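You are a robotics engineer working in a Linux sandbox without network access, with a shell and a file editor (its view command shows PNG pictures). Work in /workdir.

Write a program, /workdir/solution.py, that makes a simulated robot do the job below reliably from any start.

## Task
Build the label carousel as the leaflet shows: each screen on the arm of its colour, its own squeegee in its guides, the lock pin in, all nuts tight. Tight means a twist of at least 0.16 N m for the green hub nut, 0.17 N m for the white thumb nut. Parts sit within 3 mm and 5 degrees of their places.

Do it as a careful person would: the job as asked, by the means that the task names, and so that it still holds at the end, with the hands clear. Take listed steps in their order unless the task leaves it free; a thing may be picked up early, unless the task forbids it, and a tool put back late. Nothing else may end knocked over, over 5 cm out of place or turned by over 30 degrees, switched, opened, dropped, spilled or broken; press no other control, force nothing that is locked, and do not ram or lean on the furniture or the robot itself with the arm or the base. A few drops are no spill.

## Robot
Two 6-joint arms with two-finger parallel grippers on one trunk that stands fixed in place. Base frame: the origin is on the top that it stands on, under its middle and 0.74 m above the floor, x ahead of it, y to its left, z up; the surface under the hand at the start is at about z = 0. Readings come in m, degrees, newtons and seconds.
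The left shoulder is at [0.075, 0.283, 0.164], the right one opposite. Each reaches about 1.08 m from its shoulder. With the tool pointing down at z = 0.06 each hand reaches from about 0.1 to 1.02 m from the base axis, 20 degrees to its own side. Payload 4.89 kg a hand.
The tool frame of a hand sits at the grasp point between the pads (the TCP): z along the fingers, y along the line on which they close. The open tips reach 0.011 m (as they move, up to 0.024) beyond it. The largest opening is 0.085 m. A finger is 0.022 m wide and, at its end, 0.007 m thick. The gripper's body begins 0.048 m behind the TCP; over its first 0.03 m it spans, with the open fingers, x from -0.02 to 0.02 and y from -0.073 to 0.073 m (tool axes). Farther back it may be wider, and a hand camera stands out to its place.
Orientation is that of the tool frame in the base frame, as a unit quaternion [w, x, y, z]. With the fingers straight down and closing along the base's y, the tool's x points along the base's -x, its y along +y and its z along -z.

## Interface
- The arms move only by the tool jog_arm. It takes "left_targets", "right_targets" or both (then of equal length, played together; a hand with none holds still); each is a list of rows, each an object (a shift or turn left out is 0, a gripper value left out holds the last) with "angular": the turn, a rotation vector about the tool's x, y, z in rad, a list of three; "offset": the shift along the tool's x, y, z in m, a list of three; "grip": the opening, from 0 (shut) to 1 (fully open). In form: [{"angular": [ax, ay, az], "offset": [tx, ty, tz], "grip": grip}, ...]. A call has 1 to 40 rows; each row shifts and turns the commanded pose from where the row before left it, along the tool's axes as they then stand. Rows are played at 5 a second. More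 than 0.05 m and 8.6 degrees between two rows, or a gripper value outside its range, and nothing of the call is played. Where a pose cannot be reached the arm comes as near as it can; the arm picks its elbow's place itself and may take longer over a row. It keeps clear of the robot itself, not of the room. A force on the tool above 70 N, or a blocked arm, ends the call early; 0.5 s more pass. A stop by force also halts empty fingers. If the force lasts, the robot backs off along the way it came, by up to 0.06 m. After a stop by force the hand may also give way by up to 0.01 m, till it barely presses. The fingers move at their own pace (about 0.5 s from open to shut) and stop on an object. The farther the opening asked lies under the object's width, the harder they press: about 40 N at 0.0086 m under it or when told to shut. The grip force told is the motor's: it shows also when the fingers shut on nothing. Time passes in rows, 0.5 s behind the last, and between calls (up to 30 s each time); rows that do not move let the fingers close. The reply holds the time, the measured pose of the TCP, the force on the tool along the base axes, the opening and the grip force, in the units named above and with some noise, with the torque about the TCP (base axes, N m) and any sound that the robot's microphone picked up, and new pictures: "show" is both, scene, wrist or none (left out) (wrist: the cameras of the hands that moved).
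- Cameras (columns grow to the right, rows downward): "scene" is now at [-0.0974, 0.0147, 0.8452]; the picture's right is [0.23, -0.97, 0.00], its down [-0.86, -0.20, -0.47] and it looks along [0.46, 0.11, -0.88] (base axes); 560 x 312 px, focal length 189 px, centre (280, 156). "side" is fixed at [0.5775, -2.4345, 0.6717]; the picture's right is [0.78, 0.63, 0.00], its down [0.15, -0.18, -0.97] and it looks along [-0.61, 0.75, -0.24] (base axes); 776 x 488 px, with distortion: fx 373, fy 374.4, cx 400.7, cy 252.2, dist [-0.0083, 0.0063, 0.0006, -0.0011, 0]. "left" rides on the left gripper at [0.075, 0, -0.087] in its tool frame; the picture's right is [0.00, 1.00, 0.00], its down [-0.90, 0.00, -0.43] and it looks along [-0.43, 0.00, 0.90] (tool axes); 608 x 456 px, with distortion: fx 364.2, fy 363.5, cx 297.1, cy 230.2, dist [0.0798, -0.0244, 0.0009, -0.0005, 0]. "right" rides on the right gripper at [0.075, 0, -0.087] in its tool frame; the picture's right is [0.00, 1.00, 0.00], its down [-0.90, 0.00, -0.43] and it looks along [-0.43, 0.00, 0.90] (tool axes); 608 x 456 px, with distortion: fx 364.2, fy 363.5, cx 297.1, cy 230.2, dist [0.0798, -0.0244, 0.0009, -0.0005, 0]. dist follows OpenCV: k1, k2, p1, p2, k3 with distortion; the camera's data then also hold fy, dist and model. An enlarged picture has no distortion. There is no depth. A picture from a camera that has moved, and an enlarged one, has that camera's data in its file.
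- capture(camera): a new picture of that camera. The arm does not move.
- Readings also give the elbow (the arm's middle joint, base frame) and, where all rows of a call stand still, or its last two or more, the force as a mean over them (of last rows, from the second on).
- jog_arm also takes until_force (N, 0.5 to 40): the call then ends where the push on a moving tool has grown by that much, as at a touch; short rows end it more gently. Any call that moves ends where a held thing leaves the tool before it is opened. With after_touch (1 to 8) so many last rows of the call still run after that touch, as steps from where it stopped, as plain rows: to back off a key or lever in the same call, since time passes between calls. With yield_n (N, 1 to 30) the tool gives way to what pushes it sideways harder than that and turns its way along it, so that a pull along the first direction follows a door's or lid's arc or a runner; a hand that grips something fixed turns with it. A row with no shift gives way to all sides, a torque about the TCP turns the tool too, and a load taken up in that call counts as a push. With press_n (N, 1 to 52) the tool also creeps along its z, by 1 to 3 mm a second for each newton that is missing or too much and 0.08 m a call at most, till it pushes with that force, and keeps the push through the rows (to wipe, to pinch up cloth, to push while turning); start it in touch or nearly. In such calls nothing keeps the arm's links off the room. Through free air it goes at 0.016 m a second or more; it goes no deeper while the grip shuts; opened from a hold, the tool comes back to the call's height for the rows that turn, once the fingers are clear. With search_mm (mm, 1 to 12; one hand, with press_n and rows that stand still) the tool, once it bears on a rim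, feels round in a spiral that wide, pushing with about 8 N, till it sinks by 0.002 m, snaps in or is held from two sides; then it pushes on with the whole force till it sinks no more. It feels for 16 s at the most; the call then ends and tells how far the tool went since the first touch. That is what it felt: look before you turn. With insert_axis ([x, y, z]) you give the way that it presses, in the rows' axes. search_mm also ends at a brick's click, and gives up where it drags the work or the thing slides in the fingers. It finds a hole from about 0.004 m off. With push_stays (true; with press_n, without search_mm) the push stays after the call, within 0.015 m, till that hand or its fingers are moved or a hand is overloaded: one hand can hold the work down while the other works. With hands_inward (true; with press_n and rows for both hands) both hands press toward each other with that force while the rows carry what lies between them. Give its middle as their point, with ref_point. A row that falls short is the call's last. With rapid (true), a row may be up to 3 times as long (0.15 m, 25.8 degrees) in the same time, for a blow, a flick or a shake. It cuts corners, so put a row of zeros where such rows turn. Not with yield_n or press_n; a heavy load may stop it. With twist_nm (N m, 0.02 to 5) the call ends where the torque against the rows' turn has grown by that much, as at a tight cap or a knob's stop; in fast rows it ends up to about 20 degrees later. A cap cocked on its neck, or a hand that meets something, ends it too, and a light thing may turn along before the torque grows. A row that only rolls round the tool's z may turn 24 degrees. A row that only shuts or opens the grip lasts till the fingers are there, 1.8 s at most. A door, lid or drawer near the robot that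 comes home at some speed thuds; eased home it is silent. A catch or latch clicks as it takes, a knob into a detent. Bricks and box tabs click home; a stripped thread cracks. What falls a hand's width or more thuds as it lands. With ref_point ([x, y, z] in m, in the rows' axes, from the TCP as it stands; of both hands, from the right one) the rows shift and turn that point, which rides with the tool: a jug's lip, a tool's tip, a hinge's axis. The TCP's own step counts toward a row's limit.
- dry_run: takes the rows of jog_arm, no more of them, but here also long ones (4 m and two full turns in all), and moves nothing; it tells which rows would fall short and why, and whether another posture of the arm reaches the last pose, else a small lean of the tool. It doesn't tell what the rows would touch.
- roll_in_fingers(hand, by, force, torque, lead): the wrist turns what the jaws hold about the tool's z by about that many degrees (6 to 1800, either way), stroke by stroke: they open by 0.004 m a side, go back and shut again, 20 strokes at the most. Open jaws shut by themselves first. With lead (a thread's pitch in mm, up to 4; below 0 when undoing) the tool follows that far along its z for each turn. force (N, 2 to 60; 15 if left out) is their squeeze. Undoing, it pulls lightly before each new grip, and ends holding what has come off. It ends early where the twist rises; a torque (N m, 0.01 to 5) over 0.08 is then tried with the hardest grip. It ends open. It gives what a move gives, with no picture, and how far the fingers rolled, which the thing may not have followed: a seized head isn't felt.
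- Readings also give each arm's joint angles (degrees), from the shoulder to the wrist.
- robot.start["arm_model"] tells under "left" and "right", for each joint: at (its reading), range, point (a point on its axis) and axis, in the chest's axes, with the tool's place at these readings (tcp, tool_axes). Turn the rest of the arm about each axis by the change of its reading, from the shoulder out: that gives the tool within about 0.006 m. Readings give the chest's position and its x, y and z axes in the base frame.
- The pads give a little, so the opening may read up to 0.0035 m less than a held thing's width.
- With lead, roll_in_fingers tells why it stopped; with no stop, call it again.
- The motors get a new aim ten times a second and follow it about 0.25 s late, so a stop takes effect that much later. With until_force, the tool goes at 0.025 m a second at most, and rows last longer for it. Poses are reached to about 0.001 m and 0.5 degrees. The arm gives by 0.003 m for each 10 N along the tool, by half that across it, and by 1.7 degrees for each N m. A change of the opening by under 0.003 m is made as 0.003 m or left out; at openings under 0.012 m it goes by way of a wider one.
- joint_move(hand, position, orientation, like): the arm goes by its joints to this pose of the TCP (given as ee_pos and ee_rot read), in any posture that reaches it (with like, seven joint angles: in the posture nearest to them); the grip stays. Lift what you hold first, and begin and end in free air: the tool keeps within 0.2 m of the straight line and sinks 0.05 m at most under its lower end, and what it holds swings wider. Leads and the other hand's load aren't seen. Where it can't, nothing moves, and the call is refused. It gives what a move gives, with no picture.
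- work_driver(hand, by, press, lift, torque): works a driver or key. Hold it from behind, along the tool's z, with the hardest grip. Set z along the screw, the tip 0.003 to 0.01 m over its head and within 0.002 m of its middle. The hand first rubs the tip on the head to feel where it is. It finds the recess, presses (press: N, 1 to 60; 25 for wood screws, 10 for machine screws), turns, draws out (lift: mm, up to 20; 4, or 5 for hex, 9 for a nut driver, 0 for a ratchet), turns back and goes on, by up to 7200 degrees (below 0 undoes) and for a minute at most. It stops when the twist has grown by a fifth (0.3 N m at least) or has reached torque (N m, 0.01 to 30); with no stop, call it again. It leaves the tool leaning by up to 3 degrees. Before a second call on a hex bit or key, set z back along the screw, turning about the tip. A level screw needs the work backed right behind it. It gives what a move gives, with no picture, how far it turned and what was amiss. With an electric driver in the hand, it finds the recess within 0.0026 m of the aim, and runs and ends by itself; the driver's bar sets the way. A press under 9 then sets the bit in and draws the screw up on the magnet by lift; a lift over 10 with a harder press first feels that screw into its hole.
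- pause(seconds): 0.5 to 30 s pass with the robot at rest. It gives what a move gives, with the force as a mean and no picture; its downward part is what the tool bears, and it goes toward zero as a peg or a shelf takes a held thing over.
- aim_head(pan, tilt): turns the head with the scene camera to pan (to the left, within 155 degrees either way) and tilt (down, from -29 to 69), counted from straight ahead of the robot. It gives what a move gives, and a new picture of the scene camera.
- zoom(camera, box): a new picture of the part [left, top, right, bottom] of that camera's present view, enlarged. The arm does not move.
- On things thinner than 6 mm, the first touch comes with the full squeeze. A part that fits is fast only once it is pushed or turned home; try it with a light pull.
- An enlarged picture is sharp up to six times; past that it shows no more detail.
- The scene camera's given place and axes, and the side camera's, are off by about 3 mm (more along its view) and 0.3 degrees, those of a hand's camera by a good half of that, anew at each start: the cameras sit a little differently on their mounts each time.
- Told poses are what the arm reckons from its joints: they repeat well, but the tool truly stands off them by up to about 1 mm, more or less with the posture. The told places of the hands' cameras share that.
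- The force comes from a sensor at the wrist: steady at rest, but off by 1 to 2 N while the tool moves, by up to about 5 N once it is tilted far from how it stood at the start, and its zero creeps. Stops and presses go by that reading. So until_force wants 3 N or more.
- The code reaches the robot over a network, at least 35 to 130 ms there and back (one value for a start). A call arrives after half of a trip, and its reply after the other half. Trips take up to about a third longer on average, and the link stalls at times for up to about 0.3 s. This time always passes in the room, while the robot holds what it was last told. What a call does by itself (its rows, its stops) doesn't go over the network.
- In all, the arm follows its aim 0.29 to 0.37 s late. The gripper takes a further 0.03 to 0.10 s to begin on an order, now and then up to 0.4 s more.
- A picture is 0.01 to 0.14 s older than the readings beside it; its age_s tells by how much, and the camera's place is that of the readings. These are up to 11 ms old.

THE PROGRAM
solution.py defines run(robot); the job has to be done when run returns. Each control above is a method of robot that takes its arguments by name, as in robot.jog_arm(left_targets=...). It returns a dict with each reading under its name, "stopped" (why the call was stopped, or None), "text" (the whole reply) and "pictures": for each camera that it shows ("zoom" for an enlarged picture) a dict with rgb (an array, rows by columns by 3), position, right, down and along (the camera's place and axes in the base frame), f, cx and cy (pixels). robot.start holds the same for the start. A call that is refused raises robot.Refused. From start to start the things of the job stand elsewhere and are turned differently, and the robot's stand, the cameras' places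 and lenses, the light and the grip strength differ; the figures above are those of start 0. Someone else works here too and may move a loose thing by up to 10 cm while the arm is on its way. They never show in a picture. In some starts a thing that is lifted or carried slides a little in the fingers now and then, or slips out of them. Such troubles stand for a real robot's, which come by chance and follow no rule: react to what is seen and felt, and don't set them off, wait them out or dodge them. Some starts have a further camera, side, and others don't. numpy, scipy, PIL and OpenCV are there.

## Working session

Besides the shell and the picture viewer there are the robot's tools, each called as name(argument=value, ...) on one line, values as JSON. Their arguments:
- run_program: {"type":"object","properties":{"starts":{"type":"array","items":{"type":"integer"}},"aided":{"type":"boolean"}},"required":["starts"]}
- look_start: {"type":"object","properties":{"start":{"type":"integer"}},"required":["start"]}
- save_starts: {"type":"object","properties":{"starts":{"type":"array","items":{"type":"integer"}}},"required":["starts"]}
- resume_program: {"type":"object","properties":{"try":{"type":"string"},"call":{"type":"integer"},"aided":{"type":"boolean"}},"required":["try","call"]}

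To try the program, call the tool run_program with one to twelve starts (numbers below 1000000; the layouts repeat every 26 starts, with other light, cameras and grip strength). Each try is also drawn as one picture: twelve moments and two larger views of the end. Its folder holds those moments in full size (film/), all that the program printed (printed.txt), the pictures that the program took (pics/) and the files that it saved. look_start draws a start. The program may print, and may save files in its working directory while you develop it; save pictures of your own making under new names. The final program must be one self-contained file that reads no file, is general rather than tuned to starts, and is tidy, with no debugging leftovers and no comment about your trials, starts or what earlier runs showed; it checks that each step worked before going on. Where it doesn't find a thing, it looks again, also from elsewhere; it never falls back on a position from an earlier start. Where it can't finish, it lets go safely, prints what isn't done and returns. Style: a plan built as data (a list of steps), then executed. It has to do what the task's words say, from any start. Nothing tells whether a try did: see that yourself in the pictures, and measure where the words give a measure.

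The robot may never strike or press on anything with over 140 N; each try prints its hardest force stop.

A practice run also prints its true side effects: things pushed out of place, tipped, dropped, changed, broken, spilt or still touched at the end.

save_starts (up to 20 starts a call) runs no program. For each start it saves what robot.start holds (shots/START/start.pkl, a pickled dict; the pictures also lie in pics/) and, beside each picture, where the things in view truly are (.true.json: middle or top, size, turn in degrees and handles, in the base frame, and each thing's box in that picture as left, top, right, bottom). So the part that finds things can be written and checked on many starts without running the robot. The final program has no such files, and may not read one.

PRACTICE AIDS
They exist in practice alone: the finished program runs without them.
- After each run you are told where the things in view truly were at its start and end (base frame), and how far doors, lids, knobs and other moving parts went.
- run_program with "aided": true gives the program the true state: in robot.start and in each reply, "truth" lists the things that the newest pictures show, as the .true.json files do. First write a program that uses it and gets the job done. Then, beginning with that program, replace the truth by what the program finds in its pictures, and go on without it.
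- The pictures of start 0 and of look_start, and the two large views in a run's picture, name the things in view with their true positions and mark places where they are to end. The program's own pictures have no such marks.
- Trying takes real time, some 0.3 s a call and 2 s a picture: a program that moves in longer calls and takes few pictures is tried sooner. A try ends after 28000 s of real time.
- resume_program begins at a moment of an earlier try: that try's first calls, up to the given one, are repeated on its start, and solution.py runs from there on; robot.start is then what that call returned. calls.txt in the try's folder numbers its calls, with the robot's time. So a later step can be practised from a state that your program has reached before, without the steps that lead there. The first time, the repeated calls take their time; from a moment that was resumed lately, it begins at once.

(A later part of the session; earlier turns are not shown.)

```bash
cd /workdir; cat src/35_find* src/40_hands*
```

```text
# ---------------------------------------------------------------- finding things

# For each colour: log(red / green), log(blue / green) and log(brightness), then how far each may be off.
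PALETTE = {"white": (0.02, -0.1, 5.2, 0.15, 0.18, 0.5), "metal": (0.02, -0.16, 4.6, 0.15, 0.2, 0.6),
           "slate": (-0.03, -0.04, 4.3, 0.15, 0.22, 0.6), "black": (0.03, -0.1, 3.65, 0.17, 0.22, 0.5),
           "yellow": (0.19, -1.3, 4.55, 0.16, 0.7, 0.5), "red": (0.95, -0.2, 4.1, 0.4, 0.25, 0.5),
           "blue": (-0.37, 0.42, 4.25, 0.25, 0.27, 0.5), "green": (-0.55, -0.5, 4.1, 0.3, 0.3, 0.5),
           "orange": (0.53, -0.8, 4.3, 0.2, 0.5, 0.5), "wood": (0.2, -0.42, 4.7, 0.15, 0.22, 0.5),
           "brass": (0.22, -0.95, 4.3, 0.2, 0.65, 1.0), "dark": (0.2, -0.5, 3.2, 0.6, 0.9, 1.1)}


def tints(samples):
    """The colour of picture samples (..., samples, 3) in the terms of the palette."""
    red, green, blue = np.moveaxis(np.log(np.median(samples, -2) + 8.0), -1, 0)
    return np.stack([red - green, blue - green, (red + green + blue) / 3], -1)


def colour_error(view, shape, pose, others=(), unseen=np.inf):
    """How unlike the shape's colours the picture is, whatever the light; up to 1 is a match."""
    seen, shown = {}, shape.solids if lean_of(pose) < 30 * DEG else shape.bodies  # the marks are on top
    for colour in shape.paint.keys() & {solid.colour for solid in shown}:
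        points = apply(pose, shape.paint[colour])
        points = points[view.sees(points, others)]
        if len(points) > 3:
            seen[colour] = tints(view.sample(view.rgb, view.project(points[None])[0])[0])
    if shape.solids[0].colour not in seen:
        return unseen
    expected = np.array([PALETTE[colour] for colour in seen])
    errors = np.array(list(seen.values())) - expected[:, :3]
    errors[:, 2] -= np.average(errors[:, 2], weights=expected[:, 5] ** -2)
    return float(np.abs(errors / expected[:, 3:]).max())


def hue_errors(view, shape, poses):
    """How unlike the shape's first colour the picture is, for each of many poses."""
    colour = shape.solids[0].colour
    points, expected = shape.paint[colour], np.array(PALETTE[colour])
    points = points[::len(points) // 15 + 1] @ poses[:, :3, :3].transpose(0, 2, 1) + poses[:, None, :3, 3]
    return np.abs((tints(view.sample(view.rgb, view.project(points)[0])) - expected[:3]) / expected[3:])[:, :2].max(1)


def edge_field(view, corner, size, cell, level):
    """The picture laid on a level plane, as edge directions (doubled angles) of about unit strength."""
    plane = np.array([[cell, 0, corner[0]], [0, cell, corner[1]], [0, 0, level], [0, 0, 1]])
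    lens = np.array([[view.f, 0, view.centre[0]], [0, view.f, view.centre[1]], [0, 0, 1]])
    warp = lens @ (inverse(view.pose) @ plane)[:3]
    pixel = (view.eye[2] - level) / view.f
    tone = cv2.GaussianBlur(view.tone, (0, 0), max(0.3, 0.5 * cell / pixel))
    laid = cv2.warpPerspective(tone, warp, size, flags=cv2.INTER_LINEAR | cv2.WARP_INVERSE_MAP,
                               borderValue=(np.nan,) * 3)
    slope = np.nan_to_num(cv2.Sobel(laid, -1, 1, 0, scale=1 / 8) + 1j * cv2.Sobel(laid, -1, 0, 1, scale=1 / 8))
    return ((slope ** 2).sum(-1) / ((np.abs(slope) ** 2).sum(-1) + 0.02 ** 2)).astype(np.complex64)


def candidates(view, shape, rest, low, high, count):
    """The poses between low and high in which the resting shape's outline and colour show best."""
    rows = shape.edges(apply(inverse(rest.pose), 50 * UP))
    points, tangents = apply(rest.pose, rows[:, :3]), rows[:, 3:6] @ rest.pose[:3, :3].T
    keep = np.abs(points[:, 2] - rest.level) < 7.5 * MM
    middle = complex(*apply(rest.pose, shape.middle)[:2])
    places = points[keep, :2] @ [1, 1j] - middle
    normals = -(tangents[keep, :2] @ [1, 1j]) ** 2 * np.sqrt(rows[keep, 6])
    extent = np.abs(places).max()
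    cell = np.clip(extent / 16, 0.9 * MM, 2.6 * MM)
    corner = low - extent
    size = [fft.next_fast_len(int(length / cell) + 2) for length in high - low + 2 * extent]
    spectrum = fft.fft2(edge_field(view, corner, size, cell, rest.level))
    turns = int(2 * np.pi * extent / (1.7 * cell) / rest.symmetry) if rest.symmetry else 1
    peaks = []
    for yaw in np.arange(turns) * 2 * np.pi / turns / max(rest.symmetry, 1):
        turned = places * np.exp(1j * yaw) / cell
        template = np.zeros(size[::-1], np.complex64)
        np.add.at(template, (np.rint(turned.imag).astype(int), np.rint(turned.real).astype(int)),
                  normals * np.exp(2j * yaw) / np.abs(normals).sum())
        scores = np.ascontiguousarray(fft.ifft2(spectrum * fft.fft2(template).conj()).real)
        ys, xs = np.nonzero((scores > 0.2) & (scores == cv2.dilate(scores, np.ones((7, 7)))))
        peaks += [(scores[y, x], complex(*corner) + complex(x, y) * cell, yaw) for y, x in zip(ys, xs)]
    peaks = sorted((peak for peak in peaks if low[0] <= peak[1].real <= high[0] and low[1] <= peak[1].imag <= high[1]),
                   key=lambda peak: -peak[0])[:3000]
    if not peaks:
        return []
    centred = shift(-middle.real, -middle.imag) @ rest.pose
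    poses = np.array([flat(place.real, place.imag, yaw) @ centred for _, place, yaw in peaks])
    best = []
    for i in np.argsort(0.15 * np.maximum(hue_errors(view, shape, poses), 0.8) - [peak[0] for peak in peaks]):
        if len(best) < count and all(abs(peaks[i][1] - peaks[k][1]) > 0.5 * extent
                                     or abs(wrap(peaks[i][2] - peaks[k][2])) > 40 * DEG for k in best):
            best.append(i)
    return poses[best]


# ---------------------------------------------------------------- driving an arm

STRIDE, SWING = 0.04, 7.5 * DEG  # the most that the tool moves and turns in a row


def line(start, goal, stride=STRIDE):
    """Poses, a row apart, on the straight way from start to goal."""
    way, rotation = goal[:3, 3] - start[:3, 3], untwist(inverse(start) @ goal)[3:]
    count = int(max(norm(way) / stride, norm(rotation) / (SWING * min(1.0, stride / (10 * MM))))) + 1
    return [shift(*t * way) @ start @ twist(np.r_[0, 0, 0, t * rotation]) for t in np.arange(1, count + 1) / count]


class Arm:
    """One arm with its hand and its camera."""

    def __init__(self, robot, side):
        self.robot, self.side = robot, side
        self.chain = Chain(robot.start["arm_model"][side], robot.start["chest position"])
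        self.blank = View(robot.start["pictures"][side])
        self.mount = None  # the camera's true pose in its told one, once that is measured
        self.load, self.load_pose = None, None  # the part in the hand, and its pose in the tool's frame
        self.grasp, self.offers = None, 0  # how the load was taken; how often it may still be brought to its seat
        self._read(robot.start)

    def _read(self, reply):
        w, x, y, z = reply[f"{self.side}_ee_rot"]
        self.pose = shift(*reply[f"{self.side}_ee_pos"])
        self.pose[:3, :3] = Rotation.from_quat([x, y, z, w]).as_matrix()
        self.joints = np.delete(reply[f"{self.side}_joint angles"], 2) * DEG
        self.opening = min(reply[f"{self.side}_opening"], FULL_OPENING)
        self.force, self.moment = (np.array(reply[f"{self.side}_{name}"]) for name in ("ft_force", "moment"))
        return reply

    def jog(self, rows, **options):
        """Play rows; tell why they were stopped, if they were."""
        for first in range(0, len(rows), 40):
            reply = self._read(self.robot.jog_arm(**{f"{self.side}_targets": rows[first:first + 40]}, **options))
            if reply["stopped"]:
                return reply["stopped"]
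        return None

    def rows(self, poses):
        steps = [untwist(inverse(a) @ b).tolist() for a, b in zip([self.pose, *poses], poses)]
        return [{"offset": step[:3], "angular": step[3:]} for step in steps]

    def follow(self, poses, **options):
        """Move through poses and come to rest."""
        return self.jog(self.rows(poses) + [{}, {}], **options)

    def accepts(self, poses):
        """Ask the robot whether it can follow poses, and remember where it cannot."""
        poses = poses[::-(len(poses) // 40 + 1)][::-1]
        try:
            text = self.robot.dry_run(**{f"{self.side}_targets": self.rows(poses)})["text"]
        except self.robot.Refused:  # too long a way to be asked about
            return True
        short = re.search(r"fall short: row (\d+(, \d+)*)", text)
        if short:
            self.chain.refused += [*self.chain.solve([poses[int(row) - 1] for row in short[1].split(", ")[:6]])]
        return not short

    def reach(self, poses, **options):
        """Follow poses through free air, and make sure of having arrived."""
        stopped = self.follow(poses, **options)
        if not stopped and 3 * MM < norm(self.pose[:3, 3] - poses[-1][:3, 3]) < 20 * MM:  # it had been bearing a load
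            stopped = self.follow(line(self.pose, poses[-1]))
        miss = untwist(inverse(self.pose) @ poses[-1])
        if stopped or norm(miss[:3]) > 6 * MM or norm(miss[3:]) > 3 * DEG:
            self.chain.refused += [] if stopped else [*self.chain.solve(poses[-1])]
            raise Trouble(f"the {self.side} arm did not get where it was sent ({stopped or 'out of reach'})")

    def glide(self, goal, stride=STRIDE):
        self.reach(line(self.pose, goal, stride))

    def settle(self, goal, stride=15 * MM):
        """Glide to a pose and make up for what is left over."""
        self.glide(goal, stride)
        if norm(self.pose[:3, 3] - goal[:3, 3]) > 0.45 * MM:
            self.glide(goal)

    def feel(self, goal, stride, force):
        """Go toward a pose until something pushes back; tell whether it did."""
        if not self.accepts(line(self.pose, goal, 3 * stride)):
            self.offers = 0
            raise Trouble(f"the {self.side} arm would meet the robot")
        return self.follow(line(self.pose, goal, stride), until_force=force) is not None

    def press(self, force, rows, **options):
        """Push straight down for so many rows."""
        self.jog([{}] * rows, press_n=force, insert_axis=(-UP @ self.pose[:3, :3]).tolist(), **options)

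    def grip(self, opening):
        self.jog([{"grip": float(np.clip(opening / FULL_OPENING, 0, 1))}])

    def rest(self, seconds=0.5):
        self._read(self.robot.pause(seconds=seconds))

    def spin(self, angle, pitch=0.0, **options):
        """Turn the hand about its axis, along a thread of the given pitch."""
        count = int(abs(angle) / (23 * DEG)) + 1
        row = {"angular": [0, 0, angle / count], "offset": [0, 0, pitch * angle / count / (2 * np.pi)]}
        return self.jog([row] * count + [{}], **options)

    def roll(self, angle, **options):
        return self._read(self.robot.roll_in_fingers(hand=self.side, by=angle, **options))

    def sweep(self, postures):
        """Tool poses, a row apart, along straight moves of the joints; they pause at each corner."""
        poses = []
        for a, b in zip(postures, postures[1:]):
            tools = self.chain.forward(np.linspace(a, b, 400))[1]
            changes = np.diff(tools[:, :3], axis=0)
            shifts, turns = norm(changes[..., 3]), norm(norm(changes[..., :3]))
            progress = np.cumsum(np.maximum(shifts / STRIDE, turns / np.sqrt(2) / SWING))
            marks = np.linspace(0, progress[-1], int(progress[-1]) + 2)[1:-1]
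            poses += [*tools[np.searchsorted(progress, marks)], tools[-1], tools[-1]]
        return poses

    def foresee(self, pose):
        """A view without a picture, as the camera would have it with the tool at this pose."""
        view = copy(self.blank)
        view.pose, view.blockers = pose @ CAMERA, [(finger_shape(self.opening), pose)]
        if self.load:
            view.blockers.append((self.load.shape, pose @ self.load_pose))
        return view

    def look(self, points=None):
        """A picture from the hand's camera: all of it, or enlarged round the given points."""
        size = self.blank.size
        low, high = np.zeros(2), size
        if points is not None:
            pixels = self.foresee(self.pose).project(points)[0]
            low, high = np.clip(pixels.min(0) - 12, 0, size), np.clip(pixels.max(0) + 12, 0, size)
            span = size * max(((high - low) / size).max(), 1 / 5)
            low = np.clip((low + high - span) / 2, 0, size - span)
            high = low + span
        reply = self.robot.zoom(camera=self.side, box=[int(edge) for edge in (*low, *high)])
        view = View(reply["pictures"]["zoom"], np.eye(4) if self.mount is None else self.mount)
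        view.blockers = [(finger_shape(self.opening), self.pose)]
        return view
```

```bash
cd /workdir; cat src/50_scene*
```

```text
# ---------------------------------------------------------------- the work place: moving in it, searching it

BERTH = 10 * MM
LEDGES = (0.0, 30 * MM, 65 * MM)  # the heights about which a fallen part is searched for
TUMBLED = np.array([10 * MM, 10 * MM, 10 * MM, 5 * DEG, 5 * DEG, 15 * DEG])  # how far such a part's pose may be off
LEANING = np.array([10 * MM, 10 * MM, MM, 0.2 * DEG, 0.2 * DEG, 1.5 * DEG])  # how far the leaflet's page may be off


@dataclass(eq=False)
class Part:
    name: str
    pose: np.ndarray
    step: tuple = None  # the step that has put it on the carousel

    @property
    def shape(self):
        return KINDS[self.name].shape

    @property
    def rest(self):
        return max(KINDS[self.name].rests, key=lambda rest: rest.pose[2, :3] @ self.pose[2, :3])

    @property
    def racked(self):
        return self.rest is KINDS[self.name].rests[0] and "squeegee" in self.name

    @property
    def perched(self):
        """Whether the part seems to lie or lean on something."""
        return np.abs(apply(self.pose - self.rest.pose, self.shape.corners)[:, 2]).max() > 2.5 * MM

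    @property
    def middle(self):
        return apply(self.pose, self.shape.middle)

    @property
    def outline(self):
        return apply(self.pose, self.shape.surround)

    @property
    def skin(self):
        return apply(self.pose, self.shape.skin(5 * MM))


def aimed(point, distance, heading, lean):
    """The tool's pose in which its camera looks at a point."""
    tool = flat(0, 0, heading) @ POINTING_DOWN @ turn("y", lean)
    return shift(*point - apply(tool @ CAMERA, distance * UP)) @ tool


def around(point, radius):
    """The corners of a flat box round a point."""
    return point + radius * np.array(list(itertools.product((-1, 1), (-1, 1), (-0.3, 0.3))))


def distances(things, points):
    """How far each point is from the nearest of some (shape, pose) things."""
    return np.min([shape.distance(apply(inverse(pose), points)) for shape, pose in things], axis=0)


def overlap(one, another):
    """Whether two parts would be in each other."""
    return any((distances([(a.shape, a.pose)], apply(b.pose, b.shape.centres)) < 2 * MM).any()
               for a, b in ((one, another), (another, one)))


def rivals(view, one, another):
    """Whether two parts of one colour and about one size would show in the same place of a picture."""
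    sights = unit(np.array([one.middle, another.middle]) - view.eye) * norm(one.middle - view.eye)
    return (one.shape.solids[0].colour == another.shape.solids[0].colour
            and 0.7 < one.shape.radius / another.shape.radius < 1.4
            and norm(sights[0] - sights[1]) < 0.7 * one.shape.radius)


def wrong_way_up(view, pose, others):
    """Whether a screen's mesh belies its pose: only the upper side shows a stencil."""
    points = apply(pose, STENCIL)
    points = points[view.sees(points, others)]
    if abs(pose[2, 2]) < 0.7 or len(points) < 0.6 * len(STENCIL):
        return False
    tones = view.sample(view.tone, view.project(points[None])[0])[0]
    return (np.percentile(norm(tones - np.median(tones, 0)), 92) > 0.17) != (pose[2, 2] > 0)


def convincing(view, shape, found, others=(), expected=False):
    """Whether a fit shows that the thing is really there; where it is expected, more of it may be hidden."""
    if shape in SCREENS and wrong_way_up(view, found.pose, others):
        return False
    score = 0.55 if shape is BASE.shape else 0.68  # the base's grey edges are faint
    share = 0.45 if shape.radius < 0.06 else 0.3  # chance agrees sooner with a small outline
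    error = colour_error(view, shape, found.pose, others, 0.0 if expected else np.inf)
    return found.score > score and found.count > 25 and (expected or found.share > share) and error < 1.7


def page_contrast(view, pose):
    """How much lighter the picture is inside the page's near side than outside it."""
    inside, outside = (apply(pose, [[(x, PAGE.low[1] + y, 0) for x in np.arange(0.01, 0.12, 0.005) for y in offsets]])
                       for offsets in ((0.005, 0.01, 0.015), (-0.005, -0.015, -0.025)))
    return np.subtract(*(np.median(view.sample(view.tone, view.project(strip)[0])) for strip in (inside, outside)))


class Scene:
    """What is known of the work place, and the two arms in it."""

    def __init__(self, robot, wanted):
        self.arms = [Arm(robot, "right"), Arm(robot, "left")]
        self.wanted, self.parts, self.room = wanted, [], None
        self.leaflets = [LEAFLET_STAND @ shift(-0.01, y) for y in (-0.08, 0.08)]  # until it has been seen
        self.clutter = CLUTTER, np.eye(4)
        self.last_seen = None  # where the part that went missing last was
        self.fallen = set()  # the names of parts that may lie anyhow
        self.unseen = Counter()  # the parts that the last search did not turn up
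        self.failures, self.random = 0, np.random.default_rng(0)

    def whims(self, count):
        """Random costs that grow as tries at a step keep failing, so that other ways get their turn."""
        return self.random.random(count) * 0.3 * np.clip(self.failures - 1, 0, 4)

    # ---- getting about

    def surroundings(self):
        """The large things, whose places are known only roughly."""
        large = [(shape, np.eye(4)) for shape in ROBOT_FRAME]
        if self.room is not None:
            large += [(WALLS, self.room)] + [(LEAFLET, self.room @ at) for at in (*self.leaflets, OTHER_LEAFLET)]
        return large

    def fixtures(self):
        return [] if self.room is None else [(shape, self.room) for shape in FIXTURES]

    def things(self, *without):
        """The fixtures and the parts that are in no hand."""
        without += tuple(arm.load for arm in self.arms)
        return self.fixtures() + [(part.shape, part.pose) for part in self.parts if part not in without]

    def other(self, arm):
        return self.arms[1 - self.arms.index(arm)]

    def space(self, arm, obstacles, opening=None):
        """The arm's space as things stand or, given an opening, with an empty hand and the other arm parked."""
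        other = self.other(arm)
        links, tools = other.chain.forward(other.joints if opening is None else PARKING[other.side])
        ends = np.concatenate([links[0], apply(tools[0], [[[0, 0, -0.13], [0, 0, -0.04]]])])
        hand = hand_balls(arm.opening if opening is None else opening)
        if arm.load and opening is None:
            hand = np.vstack([hand, load_balls(arm.load.shape, arm.load_pose)])
        return Space(arm.chain, hand, self.surroundings() + obstacles, (ends, np.r_[LINK_RADII, 0.11]))

    @staticmethod
    def parked(arm):
        return np.abs(arm.joints - PARKING[arm.side]).max() < 5 * DEG

    def park(self, arm):
        if not self.parked(arm):
            self._travel(arm, arm.chain.forward(PARKING[arm.side])[1][0])

    def use(self, arm):
        """Get the other arm out of this one's way."""
        if self.room is not None:
            self.park(self.other(arm))

    def travel(self, arm, goal):
        self.use(arm)
        self._travel(arm, goal)

    def spread(self, arm, opening):
        """Open or shut an empty hand, after getting it to where there is room for that."""
        self.use(arm)
        if opening > arm.opening + 3 * MM:
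            near = self.space(arm, self.things() + [(TABLE, np.eye(4))])
            far = self.space(arm, self.things() + [self.clutter], opening)
            for pose in self._clear_of(arm.pose, near, far):
                arm.glide(pose)
                break
            else:
                self.park(arm)
        arm.grip(opening)

    def _travel(self, arm, goal):
        """Rise clear of things, cross to above the goal and come down to it; in tight places, creep and feel."""
        near, far = (self.space(arm, self.things() + [floor]) for floor in ((TABLE, np.eye(4)), self.clutter))
        for _ in range(6):
            poses, options = self._open_way(arm, goal, near, far), {}
            if not poses:
                poses, options = self._narrow_way(arm, goal, near), {"until_force": 15}
            if not poses:
                break
            if arm.accepts(poses):
                return arm.reach(poses, **options)
        raise Trouble(f"the {arm.side} arm finds no free way")

    def _open_way(self, arm, goal, near, far):
        ends = zip(self._clear_of(arm.pose, near, far), self._clear_of(goal, near, far))
        for risen, above in itertools.islice(ends, 1):
            postures = Roadmap(far, BERTH).path(*arm.chain.solve([risen, above]))
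            if postures:
                return line(arm.pose, risen) + [risen] + arm.sweep(postures) + line(above, goal, STRIDE / 2)
        return []

    @staticmethod
    def _narrow_way(arm, goal, near):
        ends = arm.chain.solve([arm.pose, goal])
        here, there = near.clearance(ends)
        postures = there > -MM and Roadmap(near, 0.0, min(here, there, 3 * MM) - MM).path(*ends)
        return arm.sweep(postures) if postures else []

    @staticmethod
    def _clear_of(pose, near, far):
        """Poses, straight from the given one and the nearest first, that keep a berth from everything."""
        ways = [UP, -pose[:3, 2]] + [unit(np.array([x, y, z])) for z in (2, 0.5, -0.5)
                                     for x, y in itertools.product((-1, 0, 1), repeat=2) if x or y]
        least = max(-PLENTY, min(0.0, near.clearance(near.chain.solve(pose))[0]) - 0.5 * MM)
        for distance in np.arange(0, 0.2, 0.012):
            ends = np.array([shift(*distance * way) @ pose for way in ways])
            ends = ends[far.clearance(far.chain.solve(ends), BERTH) > 0]
            yield from ends[near.clear_lines(pose, ends, int(distance / (8 * MM)) + 1, least)]

    # ---- getting to know the room and the cameras

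    def find_room(self):
        """Find the squeegee rack, which tells where the bench's walls and fixtures are."""
        arm = self.arms[0]
        for x, y, heading in ((0.45, 0.0, 0), (0.45, 0.1, -70), (0.4, -0.1, 70), (0.35, 0.05, 0), (0.5, -0.1, 0)):
            self.travel(arm, flat(x, y, heading * DEG, 0.42) @ POINTING_DOWN @ turn("y", 15 * DEG))
            view = arm.look()
            for frame in candidates(view, RACK.shape, RACK.rests[0], np.array([0.2, -0.4]), np.array([0.8, 0.5]), 8):
                found = fit([view], RACK.shape, frame)
                if found.score > 0.6 and colour_error(view, RACK.shape, found.pose) < 1.3:
                    self.room = flat(*found.pose[:2, 3], yaw_of(found.pose))
                    return
        raise Trouble("the squeegee rack is not to be seen")

    def calibrate(self, arm):
        """Measure how the camera sits on the hand, by turning the hand over the rack."""
        space, views = self.space(arm, self.things(), FULL_OPENING), []
        self.use(arm)
        for y, z, heading in ((0, 0.26, -90), (0, 0.17, 0), (0.06, 0.26, 0), (0, 0.26, 90), (0, 0.17, 180),
                              (0, 0.17, -90), (0, 0.17, 90)):
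            pose = self.room @ flat(0, y, heading * DEG, z) @ POINTING_DOWN
            if len(views) < 5 and space.clearance(arm.chain.solve(pose), BERTH)[0] > 0:
                self.travel(arm, pose)
                views.append(arm.look(apply(self.room, RACK.shape.corners)))
        mount, found = calibrate(views, RACK.shape, self.room)
        if len(views) < 3 or found.score < 0.72:
            raise Trouble(f"the {arm.side} camera cannot be checked on the rack")
        arm.mount = mount
        if not self.parts:
            self.room = flat(*found.pose[:2, 3], yaw_of(found.pose))
            self.parts = [Part(f"{solid.colour} squeegee", self.room @ shift(solid.centre[0], 0, 6 * MM))
                          for solid in RACK.shape.solids]

    def overlook(self, poses, points=None):
        """Views from those of the poses that an arm can get to."""
        for pose in poses:
            for arm in sorted(self.arms, key=self.parked)[:1 if any(arm.load for arm in self.arms) else 2]:
                if self.space(arm, self.things() + [self.clutter]).clearance(arm.chain.solve(pose), BERTH)[0] > 0:
                    self.travel(arm, pose)
                    yield arm.look(points)
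                    break

    def find_leaflet(self):
        """The leaflet stands loose: measure where, by the near corner of its pale page."""
        stands = [self.room @ LEAFLET_STAND @ shift(y=y) for y in np.arange(-0.1, 0.101, 0.0125)]
        for view in self.overlook(self.room @ flat(-0.03, y, heading * DEG, 0.42) @ POINTING_DOWN @ turn("y", 15 * DEG)
                                  for y, heading in ((0.07, 0), (0.0, 0), (0.14, 0), (0.07, 60), (0.07, -60))):
            fits = [fit([view], PAGE, stand @ PAGE_SLOPE, 12 * MM, LEANING, stand) for stand in stands]
            found = max(fits, key=lambda found: found.count * page_contrast(view, found.pose))
            if found.score > 0.6 and found.count > 80 and page_contrast(view, found.pose) > 0.05:
                self.leaflets = [inverse(self.room) @ found.pose @ inverse(PAGE_SLOPE)]
                return

    # ---- finding the parts

    def missing(self):
        return self.wanted - Counter(part.name for part in self.parts)

    def forget(self, part, why):
        """Give up what was known of a part, so that it is searched for again."""
        self.parts.remove(part)
        self.last_seen = part.middle * [1, 1, 0]
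        raise Trouble(f"the {part.name} {why}")

    def bench(self, spacing, area=BENCH):
        """Points all over the bench where a part could lie."""
        x, y = (np.arange(low + spacing / 2, high, spacing) for low, high in area)
        points = apply(self.room, list(itertools.product(x, y, [8 * MM])))
        return points[distances(self.surroundings(), points) > 0]

    def lookouts(self, cells, distance):
        """Poses from which a camera overlooks the bench, each with its arm and the cells that it sees."""
        poses = np.array([aimed(point, distance, heading * DEG, lean * DEG) for point in self.bench(0.14)
                          for heading in range(-135, 181, 45) for lean in (24, 4)])
        screens = self.surroundings() + [(part.shape, part.pose) for part in self.parts if part.step]
        for arm in self.arms:
            space = self.space(arm, self.things() + [self.clutter], FULL_OPENING)
            postures = arm.chain.solve(poses)
            free = space.clearance(postures, BERTH) > 15 * MM
            for links, pose in zip(arm.chain.forward(postures[free])[0], poses[free]):
                camera = pose @ CAMERA
                local = apply(inverse(camera), cells)
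                across, down = np.abs(local[:, 0]) / local[:, 2], local[:, 1] / local[:, 2]
                seen = (across < 0.68) & (down > -0.5) & ((down < 0.06) | ((across < 0.2) & (down < 0.45)))
                for shape, at in screens:
                    seen[seen] = ~shape.hides(apply(inverse(at), camera[:3, 3]), apply(inverse(at), cells[seen]))
                sights = cells[seen] + np.linspace(0.2, 0.8, 6)[:, None, None] * (camera[:3, 3] - cells[seen])
                gaps = segment_distances(sights, np.concatenate([links[:WRIST], space.other_arm[0]])[None])
                seen[seen] = gaps.min((0, 1)) > 0.075
                yield arm, pose, seen

    def at_hand(self, step):
        return [part for part in self.parts if part.name == step.part and (not part.step or part.step is step)]

    def survey(self, distance, names):
        """Look over the bench from a distance, until the named parts are found or all of it has been seen."""
        if not self.missing().keys() & names:
            return
        cells = self.bench(0.03)
        interest = np.ones(len(cells))
        if self.last_seen is not None:
            interest = 0.02 + np.exp(-(norm(cells - self.last_seen) / 0.12) ** 2)
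        arms, poses, seen = zip(*self.lookouts(cells, distance))
        busy = np.array([not self.parked(arm) for arm in arms])
        while self.missing().keys() & names and (np.array(seen) @ interest).any():
            best = int(np.argmax(np.array(seen) @ interest / (2 - busy + self.whims(len(seen)))))
            arm, busy = arms[best], np.array([arm is arms[best] for arm in arms])
            interest[seen[best]] = 0
            try:
                self.travel(arm, poses[best])
            except Trouble:
                continue
            if arm.opening < FULL_OPENING - 5 * MM:
                arm.grip(FULL_OPENING)
            self.inspect(arm, arm.look(), apply(self.room, [[*corner, 0] for corner in zip(*BENCH)])[:, :2])

    def search(self, step):
        """Look for the missing parts, from other places each time round; the step needs its own."""
        if not self.at_hand(step) or self.missing() - self.unseen:
            for distance in (0.44, 0.3, 0.37):
                self.survey(distance, self.wanted)
            self.unseen = self.missing()
        if not self.at_hand(step):  # it may have fallen over, or have been taken for another of the small parts
            self.fallen.add(step.part)
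            self.parts = [part for part in self.parts if part.step or part.shape.radius > 0.03]
            raise Trouble(f"the {step.part} is not to be seen")

    def borne(self, part, others):
        """Whether a part could stay where it is: on the bench, or lying or leaning on one of the others."""
        return not part.perched or (part.skin[:, 2].min() > -2 * MM and distances(others, part.skin).min() < 5 * MM)

    def locate(self, view, part, others, fitter=best_fit):
        """Fit a loose part as lying plainly on the bench or, if it has fallen and that shows better, anyhow."""
        found = fitter([view], part.shape, part.pose, others=others)
        if part.name in self.fallen:
            freer = fitter([view], part.shape, found.pose, spread=TUMBLED, others=others)
            if freer.score > found.score + (-0.02 if part.perched else 0.05):
                return freer if self.borne(Part(part.name, freer.pose), self.things(part)) else found
        return found

    def landing(self, view, part):
        """Where a part first meets something when it sinks along the line of sight."""
        sight = (view.eye - part.middle) / (view.eye - part.middle)[2]
        shifts = np.outer(np.arange(90, -1, -1) * MM - (part.pose - part.rest.pose)[2, 3], sight)
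        gaps = distances(self.things(), apply(part.pose, part.shape.skin(10 * MM)) + shifts[:-1, None]).min(1)
        return Part(part.name, shift(*shifts[np.append(gaps < 0.5 * MM, True).argmax()]) @ part.pose)

    def sightings(self, view, name, area):
        """Where the outline and colour of a part show in a picture.  One that has fallen may lie on other things."""
        shape, _, rests = KINDS[name]
        for rest, ledge in itertools.product(rests, LEDGES) if name in self.fallen else [(rests[0], 0.0)]:
            for pose in candidates(view, shape, on_ledge(rest, ledge), *area, 14):
                if colour_error(view, shape, pose) < 2.2:
                    if not ledge:
                        yield Part(name, pose)
                    landed = name in self.fallen and self.landing(view, Part(name, pose))
                    if landed and landed.perched and abs(landed.pose - pose)[2, 3] < 25 * MM:
                        yield landed

    def guesses(self, view, name, area):
        """Where a part may lie by the look of a picture: each guess with its merit."""
        for guess in self.sightings(view, name, area):
            heart = apply(guess.pose, [guess.shape.middle, guess.shape.solids[0].centre]) + 4 * MM * UP
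            if distances(self.surroundings() + self.fixtures(), heart).min() > -6 * MM:
                found = self.locate(view, guess, (), fit)
                guess.pose, error = found.pose, colour_error(view, guess.shape, found.pose)
                if found.score > 0.45 and found.share > 0.25 and error < 1.8:
                    yield found.score - 0.2 * error - 0.1 * guess.perched, guess

    def clashes(self, view, guess):
        return [part for part in self.parts if overlap(guess, part) or rivals(view, guess, part)]

    def admits(self, view, guess):
        """Whether a guess is of a missing part, and clashes at most with much smaller loose ones."""
        return guess.name in self.missing() and all(
            not part.step and part.shape.radius < 0.7 * guess.shape.radius for part in self.clashes(view, guess))

    def inspect(self, arm, view, area):
        """Look for the missing parts in a picture, and enlarge what looks like one to be sure."""
        guesses = [guess for name in self.missing() for guess in self.guesses(view, name, area)]
        guesses = [guess for _, guess in sorted(guesses, key=lambda guess: -guess[0])]
        while guesses := [guess for guess in guesses if self.admits(view, guess)]:
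            group = [guess for guess in guesses if rivals(view, guesses[0], guess)][:6]
            close, proven = arm.look(np.vstack([guess.outline for guess in group])), []
            guesses = [guess for guess in guesses if guess not in group]
            for guess in group:
                if guess.perched and any(merit > 0.78 for merit, _ in proven):
                    continue
                others = self.things(*self.clashes(view, guess)) + [(shape, np.eye(4)) for shape in ROBOT_FRAME]
                found = self.locate(close, guess, others)
                guess.pose = found.pose
                if self.borne(guess, others) and self.admits(view, guess):
                    if convincing(close, guess.shape, found, others):
                        proven.append((found.score - 0.1 * guess.perched, guess))
            if proven:
                best = max(proven, key=lambda entry: entry[0])[1]
                self.parts = [part for part in self.parts if part not in self.clashes(view, best)] + [best]
```

```bash
cd /workdir; cat src/60_ways* src/65_carry*
```

```text
# ---------------------------------------------------------------- choosing how to take and set down a part

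ABOVE = 0.07  # the hand comes straight down on a part from this height, and leaves the same way
GAP = 4 * MM  # between an opened finger and the part

# The tool's pose in the part's frame, the width, the dislike, and whether the hand comes along its fingers.
Grasp = namedtuple("Grasp", "tool width cost slant", defaults=(0.0, False))
Way = namedtuple("Way", "cost arm part grasp start goal")  # start and goal are poses of the part


def turns(symmetry):
    """The turns about z that leave a thing looking the same."""
    count = symmetry or 24
    return [turn("z", 2 * np.pi * k / count) for k in range(count)]


def grasps(shape, rest):
    """The ways to put the pads on a resting part.  They close level, and the hand may lean across that."""
    for grip in rest.grips:
        width = grip.width * MM
        headings = [grip.heading, grip.heading + 180] if rest.symmetry == 1 or rest.then else [grip.heading]
        for heading, lean in itertools.product(headings, sorted({*grip.leans, *(-lean for lean in grip.leans)})):
            side = 11 * MM if lean >= 0 else -11 * MM  # the lower corner of the tips
            corner = flat(grip.x * MM, grip.y * MM, heading * DEG, grip.floor * MM) @ shift(side * (1 - abs(lean) / 45))
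            tool = (inverse(rest.pose) @ corner @ POINTING_DOWN @ turn("y", lean * DEG)
                    @ shift(side, 0, -tip_reach(width)))
            balls = hand_balls(width + 2 * GAP)
            if (shape.distance(apply(tool, balls[:, :3])) > balls[:, 3] + balls[:, 4]).all():
                yield Grasp(tool, width, grip.cost)


def sets_down(grasp, rest):
    """Whether the hand stays over the bench with the part in a rest."""
    balls = hand_balls(grasp.width + 2 * GAP)
    return (apply(rest.pose @ grasp.tool, balls[:, :3])[:, 2] > balls[:, 3] + balls[:, 4]).all()


def alike(pose, rest):
    """The poses in which a resting part looks as it does in the given one."""
    return [pose @ inverse(rest.pose) @ spin @ rest.pose for spin in turns(rest.symmetry)]


def backed(tool, distance, slant):
    """The tool drawn back from a pose: straight up or, at a slant, along its fingers."""
    return tool @ shift(z=-distance) if slant else raised(tool, distance)


def sidestep(part):
    """The level shift that brings a part out from under the rim of the robot's foot, where it cannot be lifted."""
    nearest = min((part.skin[:, None, :2] - FEET).reshape(-1, 2), key=norm)
    return shift(*unit(nearest) * max(0.0, FOOT_RADIUS + 2 * MM - norm(nearest)))


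def cheapest(ways):
    return min(ways, key=lambda way: way.cost, default=None)


class Planner(Scene):
    """Chooses the arm and the grasp for a part, and a place to lay it down in between."""

    def costs(self, arm, tools, opening, obstacles, slant):
        """How awkward it is to come down to each tool pose; infinite where the hand cannot."""
        costs = np.full(len(tools), np.inf)
        tops = backed(tools, ABOVE, slant)
        free = self.space(arm, obstacles + [(TABLE, np.eye(4))], opening).clear_lines(tools, tops, 4)
        if free.any():
            postures, space = arm.chain.solve(tools[free]), self.space(arm, [], opening)
            room = np.minimum(space.clearance(postures), space.clearance(arm.chain.solve(tops[free])))
            margin = arm.chain.margin(postures)
            lean = np.arccos(np.clip(-tools[free, 2, 2], -1, 1))
            costs[free] = (np.clip(1 - room / 0.03, 0, 1) ** 2 + 0.5 * np.clip(1 - margin / (25 * DEG), 0, 1) ** 2
                           + (lean / (50 * DEG)) ** 2 + 0.03 * postures[:, 5] ** 2)
        return costs + self.whims(len(costs))

    def table(self, arm, options, poses, obstacles, slant=False):
        """Costs for each grasp (rows) of a part at each pose (columns)."""
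        costs = np.full((len(options), len(poses)), np.inf)
        for width in {grasp.width for grasp in options}:
            rows = [row for row, grasp in enumerate(options) if grasp.width == width]
            tools = np.array([pose @ options[row].tool for row in rows for pose in poses])
            costs[rows] = self.costs(arm, tools, width + 2 * GAP, obstacles, slant).reshape(len(rows), -1)
        return costs

    def usable(self, options, poses, obstacles, slant=False):
        """Each arm and grasp that works at one of the poses, with its cost and the best of those poses."""
        return [(costs.min() + grasp.cost, arm, grasp._replace(slant=slant), poses[costs.argmin()])
                for arm in self.arms for grasp, costs in zip(options, self.table(arm, options, poses, obstacles, slant))
                if np.isfinite(costs.min())]

    def takings(self, part, obstacles):
        """The ways to take a part from where it lies among obstacles; the plainest kind that there is."""
        options, poses = list(grasps(part.shape, part.rest)), alike(part.pose, part.rest)
        aside = sidestep(part)
        points = apply(aside, part.skin)
        if aside[:2, 3].any() and distances(obstacles, points).min() < MM:
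            return []
        rises = distances(obstacles, points + np.arange(0.03, 0.13, 0.01)[:, None, None] * UP).min() > 3 * MM
        usual = [grasp for grasp in options if grasp.cost < SPARE]
        leaning = [grasp for grasp in options if (part.pose @ grasp.tool)[2, 2] > -0.9]
        for kind, slant in [(usual, False), (options, False)] * int(rises) + [(leaning, True)]:
            ways = [(cost, arm, grasp, pose) for cost, arm, grasp, pose in self.usable(kind, poses, obstacles, slant)
                    if not aside[:2, 3].any() or self.table(arm, [grasp], [aside @ pose], obstacles, slant) < np.inf]
            if ways:
                return ways
        return []

    def onward(self, begun, poses, obstacles):
        """The costs (rows) of going on with each usable arm and grasp to each pose (columns)."""
        costs = np.full((len(begun), len(poses)), np.inf)
        for arm in self.arms:
            rows = [row for row, entry in enumerate(begun) if entry[1] is arm]
            costs[rows] = self.table(arm, [begun[row][2] for row in rows], poses, obstacles)
        return costs + np.array([entry[0] for entry in begun]).reshape(-1, 1)

    def direct(self, part, goals, suits):
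        """The best way to take a part and bring it to one of the goals, with a grasp that suits."""
        begun = [entry for entry in self.takings(part, self.things(part)) if suits(entry[2])]
        return cheapest(Way(costs.min() + 0.2 * self.parked(arm), arm, part, grasp, start, goals[costs.argmin()])
                        for (_, arm, grasp, start), costs in zip(begun, self.onward(begun, goals, self.things(part)))
                        if np.isfinite(costs.min()))

    def spots(self, shape, rest, obstacles):
        """Places on the mat, the roomiest first, each with the poses in which a part lies free there."""
        heights = np.array([[0, 0, 0], [0, 0, 0.03], [0, 0, 0.06]])[:, None]
        obstacles, points = obstacles + self.surroundings(), self.bench(0.04, MAT)
        room = np.minimum(distances(obstacles, points + heights).min(0), shape.radius + 0.05)
        centred = shift(*-apply(rest.pose, shape.middle) * [1, 1, 0]) @ rest.pose
        outline = apply(centred, shape.skin(16 * MM))
        for x, y, _ in points[np.argsort(0.1 * norm(points[:, :2] - [0.35, 0.05]) - room)]:
            frames = [flat(x, y) @ spin for spin in turns(0 if rest.symmetry else 1)[::2]]
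            poses = [frame @ centred for frame in frames
                     if distances(obstacles, apply(frame, outline) + heights).min() > 15 * MM]
            if poses:
                yield poses

    def detour(self, part, rest, goals, suits, ghosts):
        """The best way to lay a part down in a rest, clear of the ghosts, where it can be taken toward the goals."""
        now, ways = self.things(part), []
        begun = sorted((entry for entry in self.takings(part, now) if sets_down(entry[2], rest)),
                       key=lambda entry: entry[0])[:12]
        options = [grasp for grasp in grasps(part.shape, rest)
                   if (sets_down(grasp, rest.then) if rest.then else suits(grasp))]
        if rest.then:
            ending = [(0.0, arm, grasp) for arm in self.arms for grasp in options]
        else:
            ending = self.usable(options, goals, now)
        for count, poses in enumerate(self.spots(part.shape, rest, now + ghosts) if begun and ending else []):
            spun = [same for pose in poses for same in alike(pose, rest)[::1 if rest.symmetry else 2]]
            onward = self.onward(ending, spun, now + ghosts).min(0).reshape(len(poses), -1).min(1)
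            costs = self.onward(begun, spun, now) + np.repeat(onward, len(spun) // len(poses))
            row, column = np.unravel_index(costs.argmin(), costs.shape)
            if np.isfinite(costs[row, column]):
                ways.append(Way(costs[row, column], begun[row][1], part, *begun[row][2:], spun[column]))
            if len(ways) >= 5 or count >= 60:
                break
        return cheapest(ways)


# ---------------------------------------------------------------- taking parts up and laying them down

# How far a part may be from where it is thought to be, along and about x, y and z.
IN_HAND = np.array([2 * MM, 0.3 * MM, 1 * MM, 0.4 * DEG, 2 * DEG, 1 * DEG])
SLID = np.array([6 * MM, 0.5 * MM, 6 * MM, 1 * DEG, 10 * DEG, 5 * DEG])


class Carrier(Planner):
    """Moves parts about the bench."""

    def outlook(self, arm, pose, part, focus):
        """A pose near the given one from which the camera sees much of a part, most of all round the focus."""
        back = -unit(pose[:3, 0] * [1, 1, 0])
        poses = [shift(*along * back + across * pose[:3, 1] + up * UP) @ pose for along, across, up in (
            (0, 0, 0), (0.04, 0, 0.01), (0.08, 0, 0.02), (0.12, 0, 0.03), (0.04, 0.07, 0.02), (0.04, -0.07, 0.02),
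            (-0.04, 0, 0.03), (0, 0.11, 0.03), (0, -0.11, 0.03))]
        free = self.space(arm, self.things()).clear_lines(pose, poses, 6)
        merits = []
        for other in poses:
            view = arm.foresee(other)
            rows = part.shape.edges(apply(inverse(part.pose), view.eye))
            points = apply(part.pose, rows[:, :3])
            near = rows[:, 6] / (1 + (norm(points - focus) / 0.04) ** 2)
            merits.append(near @ view.sees(points, self.things(part)) / (1 + norm(other[:3, 3] - pose[:3, 3]) / 0.25))
        return poses[int(np.argmax(np.where(free, merits / (1 + self.whims(len(poses))), -1)))]

    def remeasure(self, arm, part):
        """Look closely at a loose part; tell how far it is from where it was thought to be."""
        view, others, before = arm.look(part.outline), self.things(part), part.outline
        found = self.locate(view, part, others)
        if not convincing(view, part.shape, found, others, expected=True):
            self.forget(part, "is not where it was")
        part.pose = found.pose
        return norm(part.outline - before).max()

    def seize(self, way):
        """Look at a part from close by, come down on it and shut the fingers."""
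        arm, part, grasp = way.arm, way.part, way.grasp
        part.pose = way.start
        self.spread(arm, grasp.width + 2 * GAP)
        above = backed(part.pose @ grasp.tool, ABOVE, grasp.slant)
        self.travel(arm, self.outlook(arm, above, part, apply(part.pose @ grasp.tool, 15 * MM * UP)))
        if self.remeasure(arm, part) > 8 * MM:
            raise Trouble(f"the {part.name} has moved")
        tool = part.pose @ grasp.tool
        arm.reach(line(arm.pose, above) + line(above, backed(tool, 30 * MM, grasp.slant)))
        if arm.feel(tool, 5 * MM, 6):
            arm.glide(above)
            self.forget_near(part)
            self.forget(part, "is not free to be taken")
        arm.settle(tool)
        arm.grip(grasp.width - 10 * MM)
        arm.load, arm.load_pose, arm.grasp, arm.offers = part, inverse(arm.pose) @ part.pose, grasp, 0
        self.check_hold(arm)

    def take(self, way):
        self.seize(way)
        arm, aside = way.arm, sidestep(way.part)
        if aside[:2, 3].any():
            arm.feel(aside @ raised(arm.pose, 2 * MM), 4 * MM, 10)
        arm.glide(backed(arm.pose, ABOVE, way.grasp.slant), 15 * MM)
        self.check_hold(arm)

    def forget_near(self, part):
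        """Something is in the way: give up what was known of the part's neighbours on the bench."""
        self.parts = [other for other in self.parts if other is part or other.step or other.racked
                      or norm(other.middle - part.middle) > 0.2]

    def check_hold(self, arm):
        """Make sure that the fingers stand as wide as the load is."""
        if not -4 * MM < arm.opening - arm.grasp.width < 2 * MM:
            part, arm.load = arm.load, None
            part.pose = arm.pose @ arm.load_pose
            if arm.opening > arm.grasp.width:
                arm.grip(arm.opening + 2 * GAP)
            self.fallen.add(part.name)
            self.forget(part, "is not in the fingers")

    def measure_load(self, arm, view):
        """Correct where the load is thought to be in the hand; tell whether the picture shows that."""
        part, pads = arm.load, arm.pose @ shift(z=15 * MM)
        found = fit([view], part.shape, arm.pose @ arm.load_pose, 2.5 * MM, IN_HAND, pads)
        if found.score < 0.85:
            wider = best_fit([view], part.shape, arm.pose @ arm.load_pose, SLID, pads)
            found = wider if wider.score > found.score + 0.08 else found
        self.note("held", found, arm, view)
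        if found.score > 0.5:
            arm.load_pose = inverse(arm.pose) @ found.pose
        view.blockers.append((part.shape, arm.pose @ arm.load_pose))
        return found.score > 0.5

    def let_go(self, arm):
        arm.load.pose = arm.pose @ arm.load_pose
        arm.load = None
        arm.grip(arm.grasp.width + 2 * GAP)
        arm.glide(raised(arm.pose, ABOVE), 20 * MM)

    def lay_down(self, arm, goal):
        """Set the load on the bench."""
        part = arm.load
        self.travel(arm, raised(goal @ inverse(arm.load_pose), 45 * MM))
        self.check_hold(arm)
        self.measure_load(arm, arm.look(apply(arm.pose @ arm.load_pose, part.shape.surround)))
        tool = goal @ inverse(arm.load_pose)
        arm.settle(raised(tool, 30 * MM))
        arm.feel(raised(tool, -3 * MM), 3 * MM, 5)
        self.let_go(arm)
        part.pose = goal
        self.remeasure(arm, part)

    def set_aside(self, part, goals, suits, ghosts):
        """Move a part to where it can be taken to its goal and stays clear of the ghosts; turn it over if need be."""
        ways = (self.detour(part, rest, goals, suits, ghosts) for rest in (part.rest.then, part.rest) if rest)
        way = next(filter(None, ways), None)
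        if way is None:
            self.forget(part, "cannot be reached")
        self.note("way", way)
        self.take(way)
        self.lay_down(way.arm, way.goal)

    def place_for(self, arm, poses, obstacles):
        """The pose, of those given, to which the arm can best bring its load; None if there is none."""
        costs = self.table(arm, [arm.grasp], poses, obstacles)[0]
        return poses[costs.argmin()] if np.isfinite(costs.min()) else None

    def empty_hands(self, ghosts):
        """Lay down whatever is held: on a free spot or, a part that cannot stand there, back where it was."""
        for arm in self.arms:
            if arm.load:
                self.check_hold(arm)
                part, obstacles = arm.load, self.things() + ghosts
                goals = (self.place_for(arm, [same for pose in poses for same in alike(pose, part.rest)], obstacles)
                         for poses in self.spots(part.shape, part.rest, obstacles))
                goal = part.pose if part.racked else next((g for g in goals if g is not None), None)
                if goal is None:
                    raise Trouble(f"there is no place to lay the {part.name} down")
                self.lay_down(arm, goal)
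```

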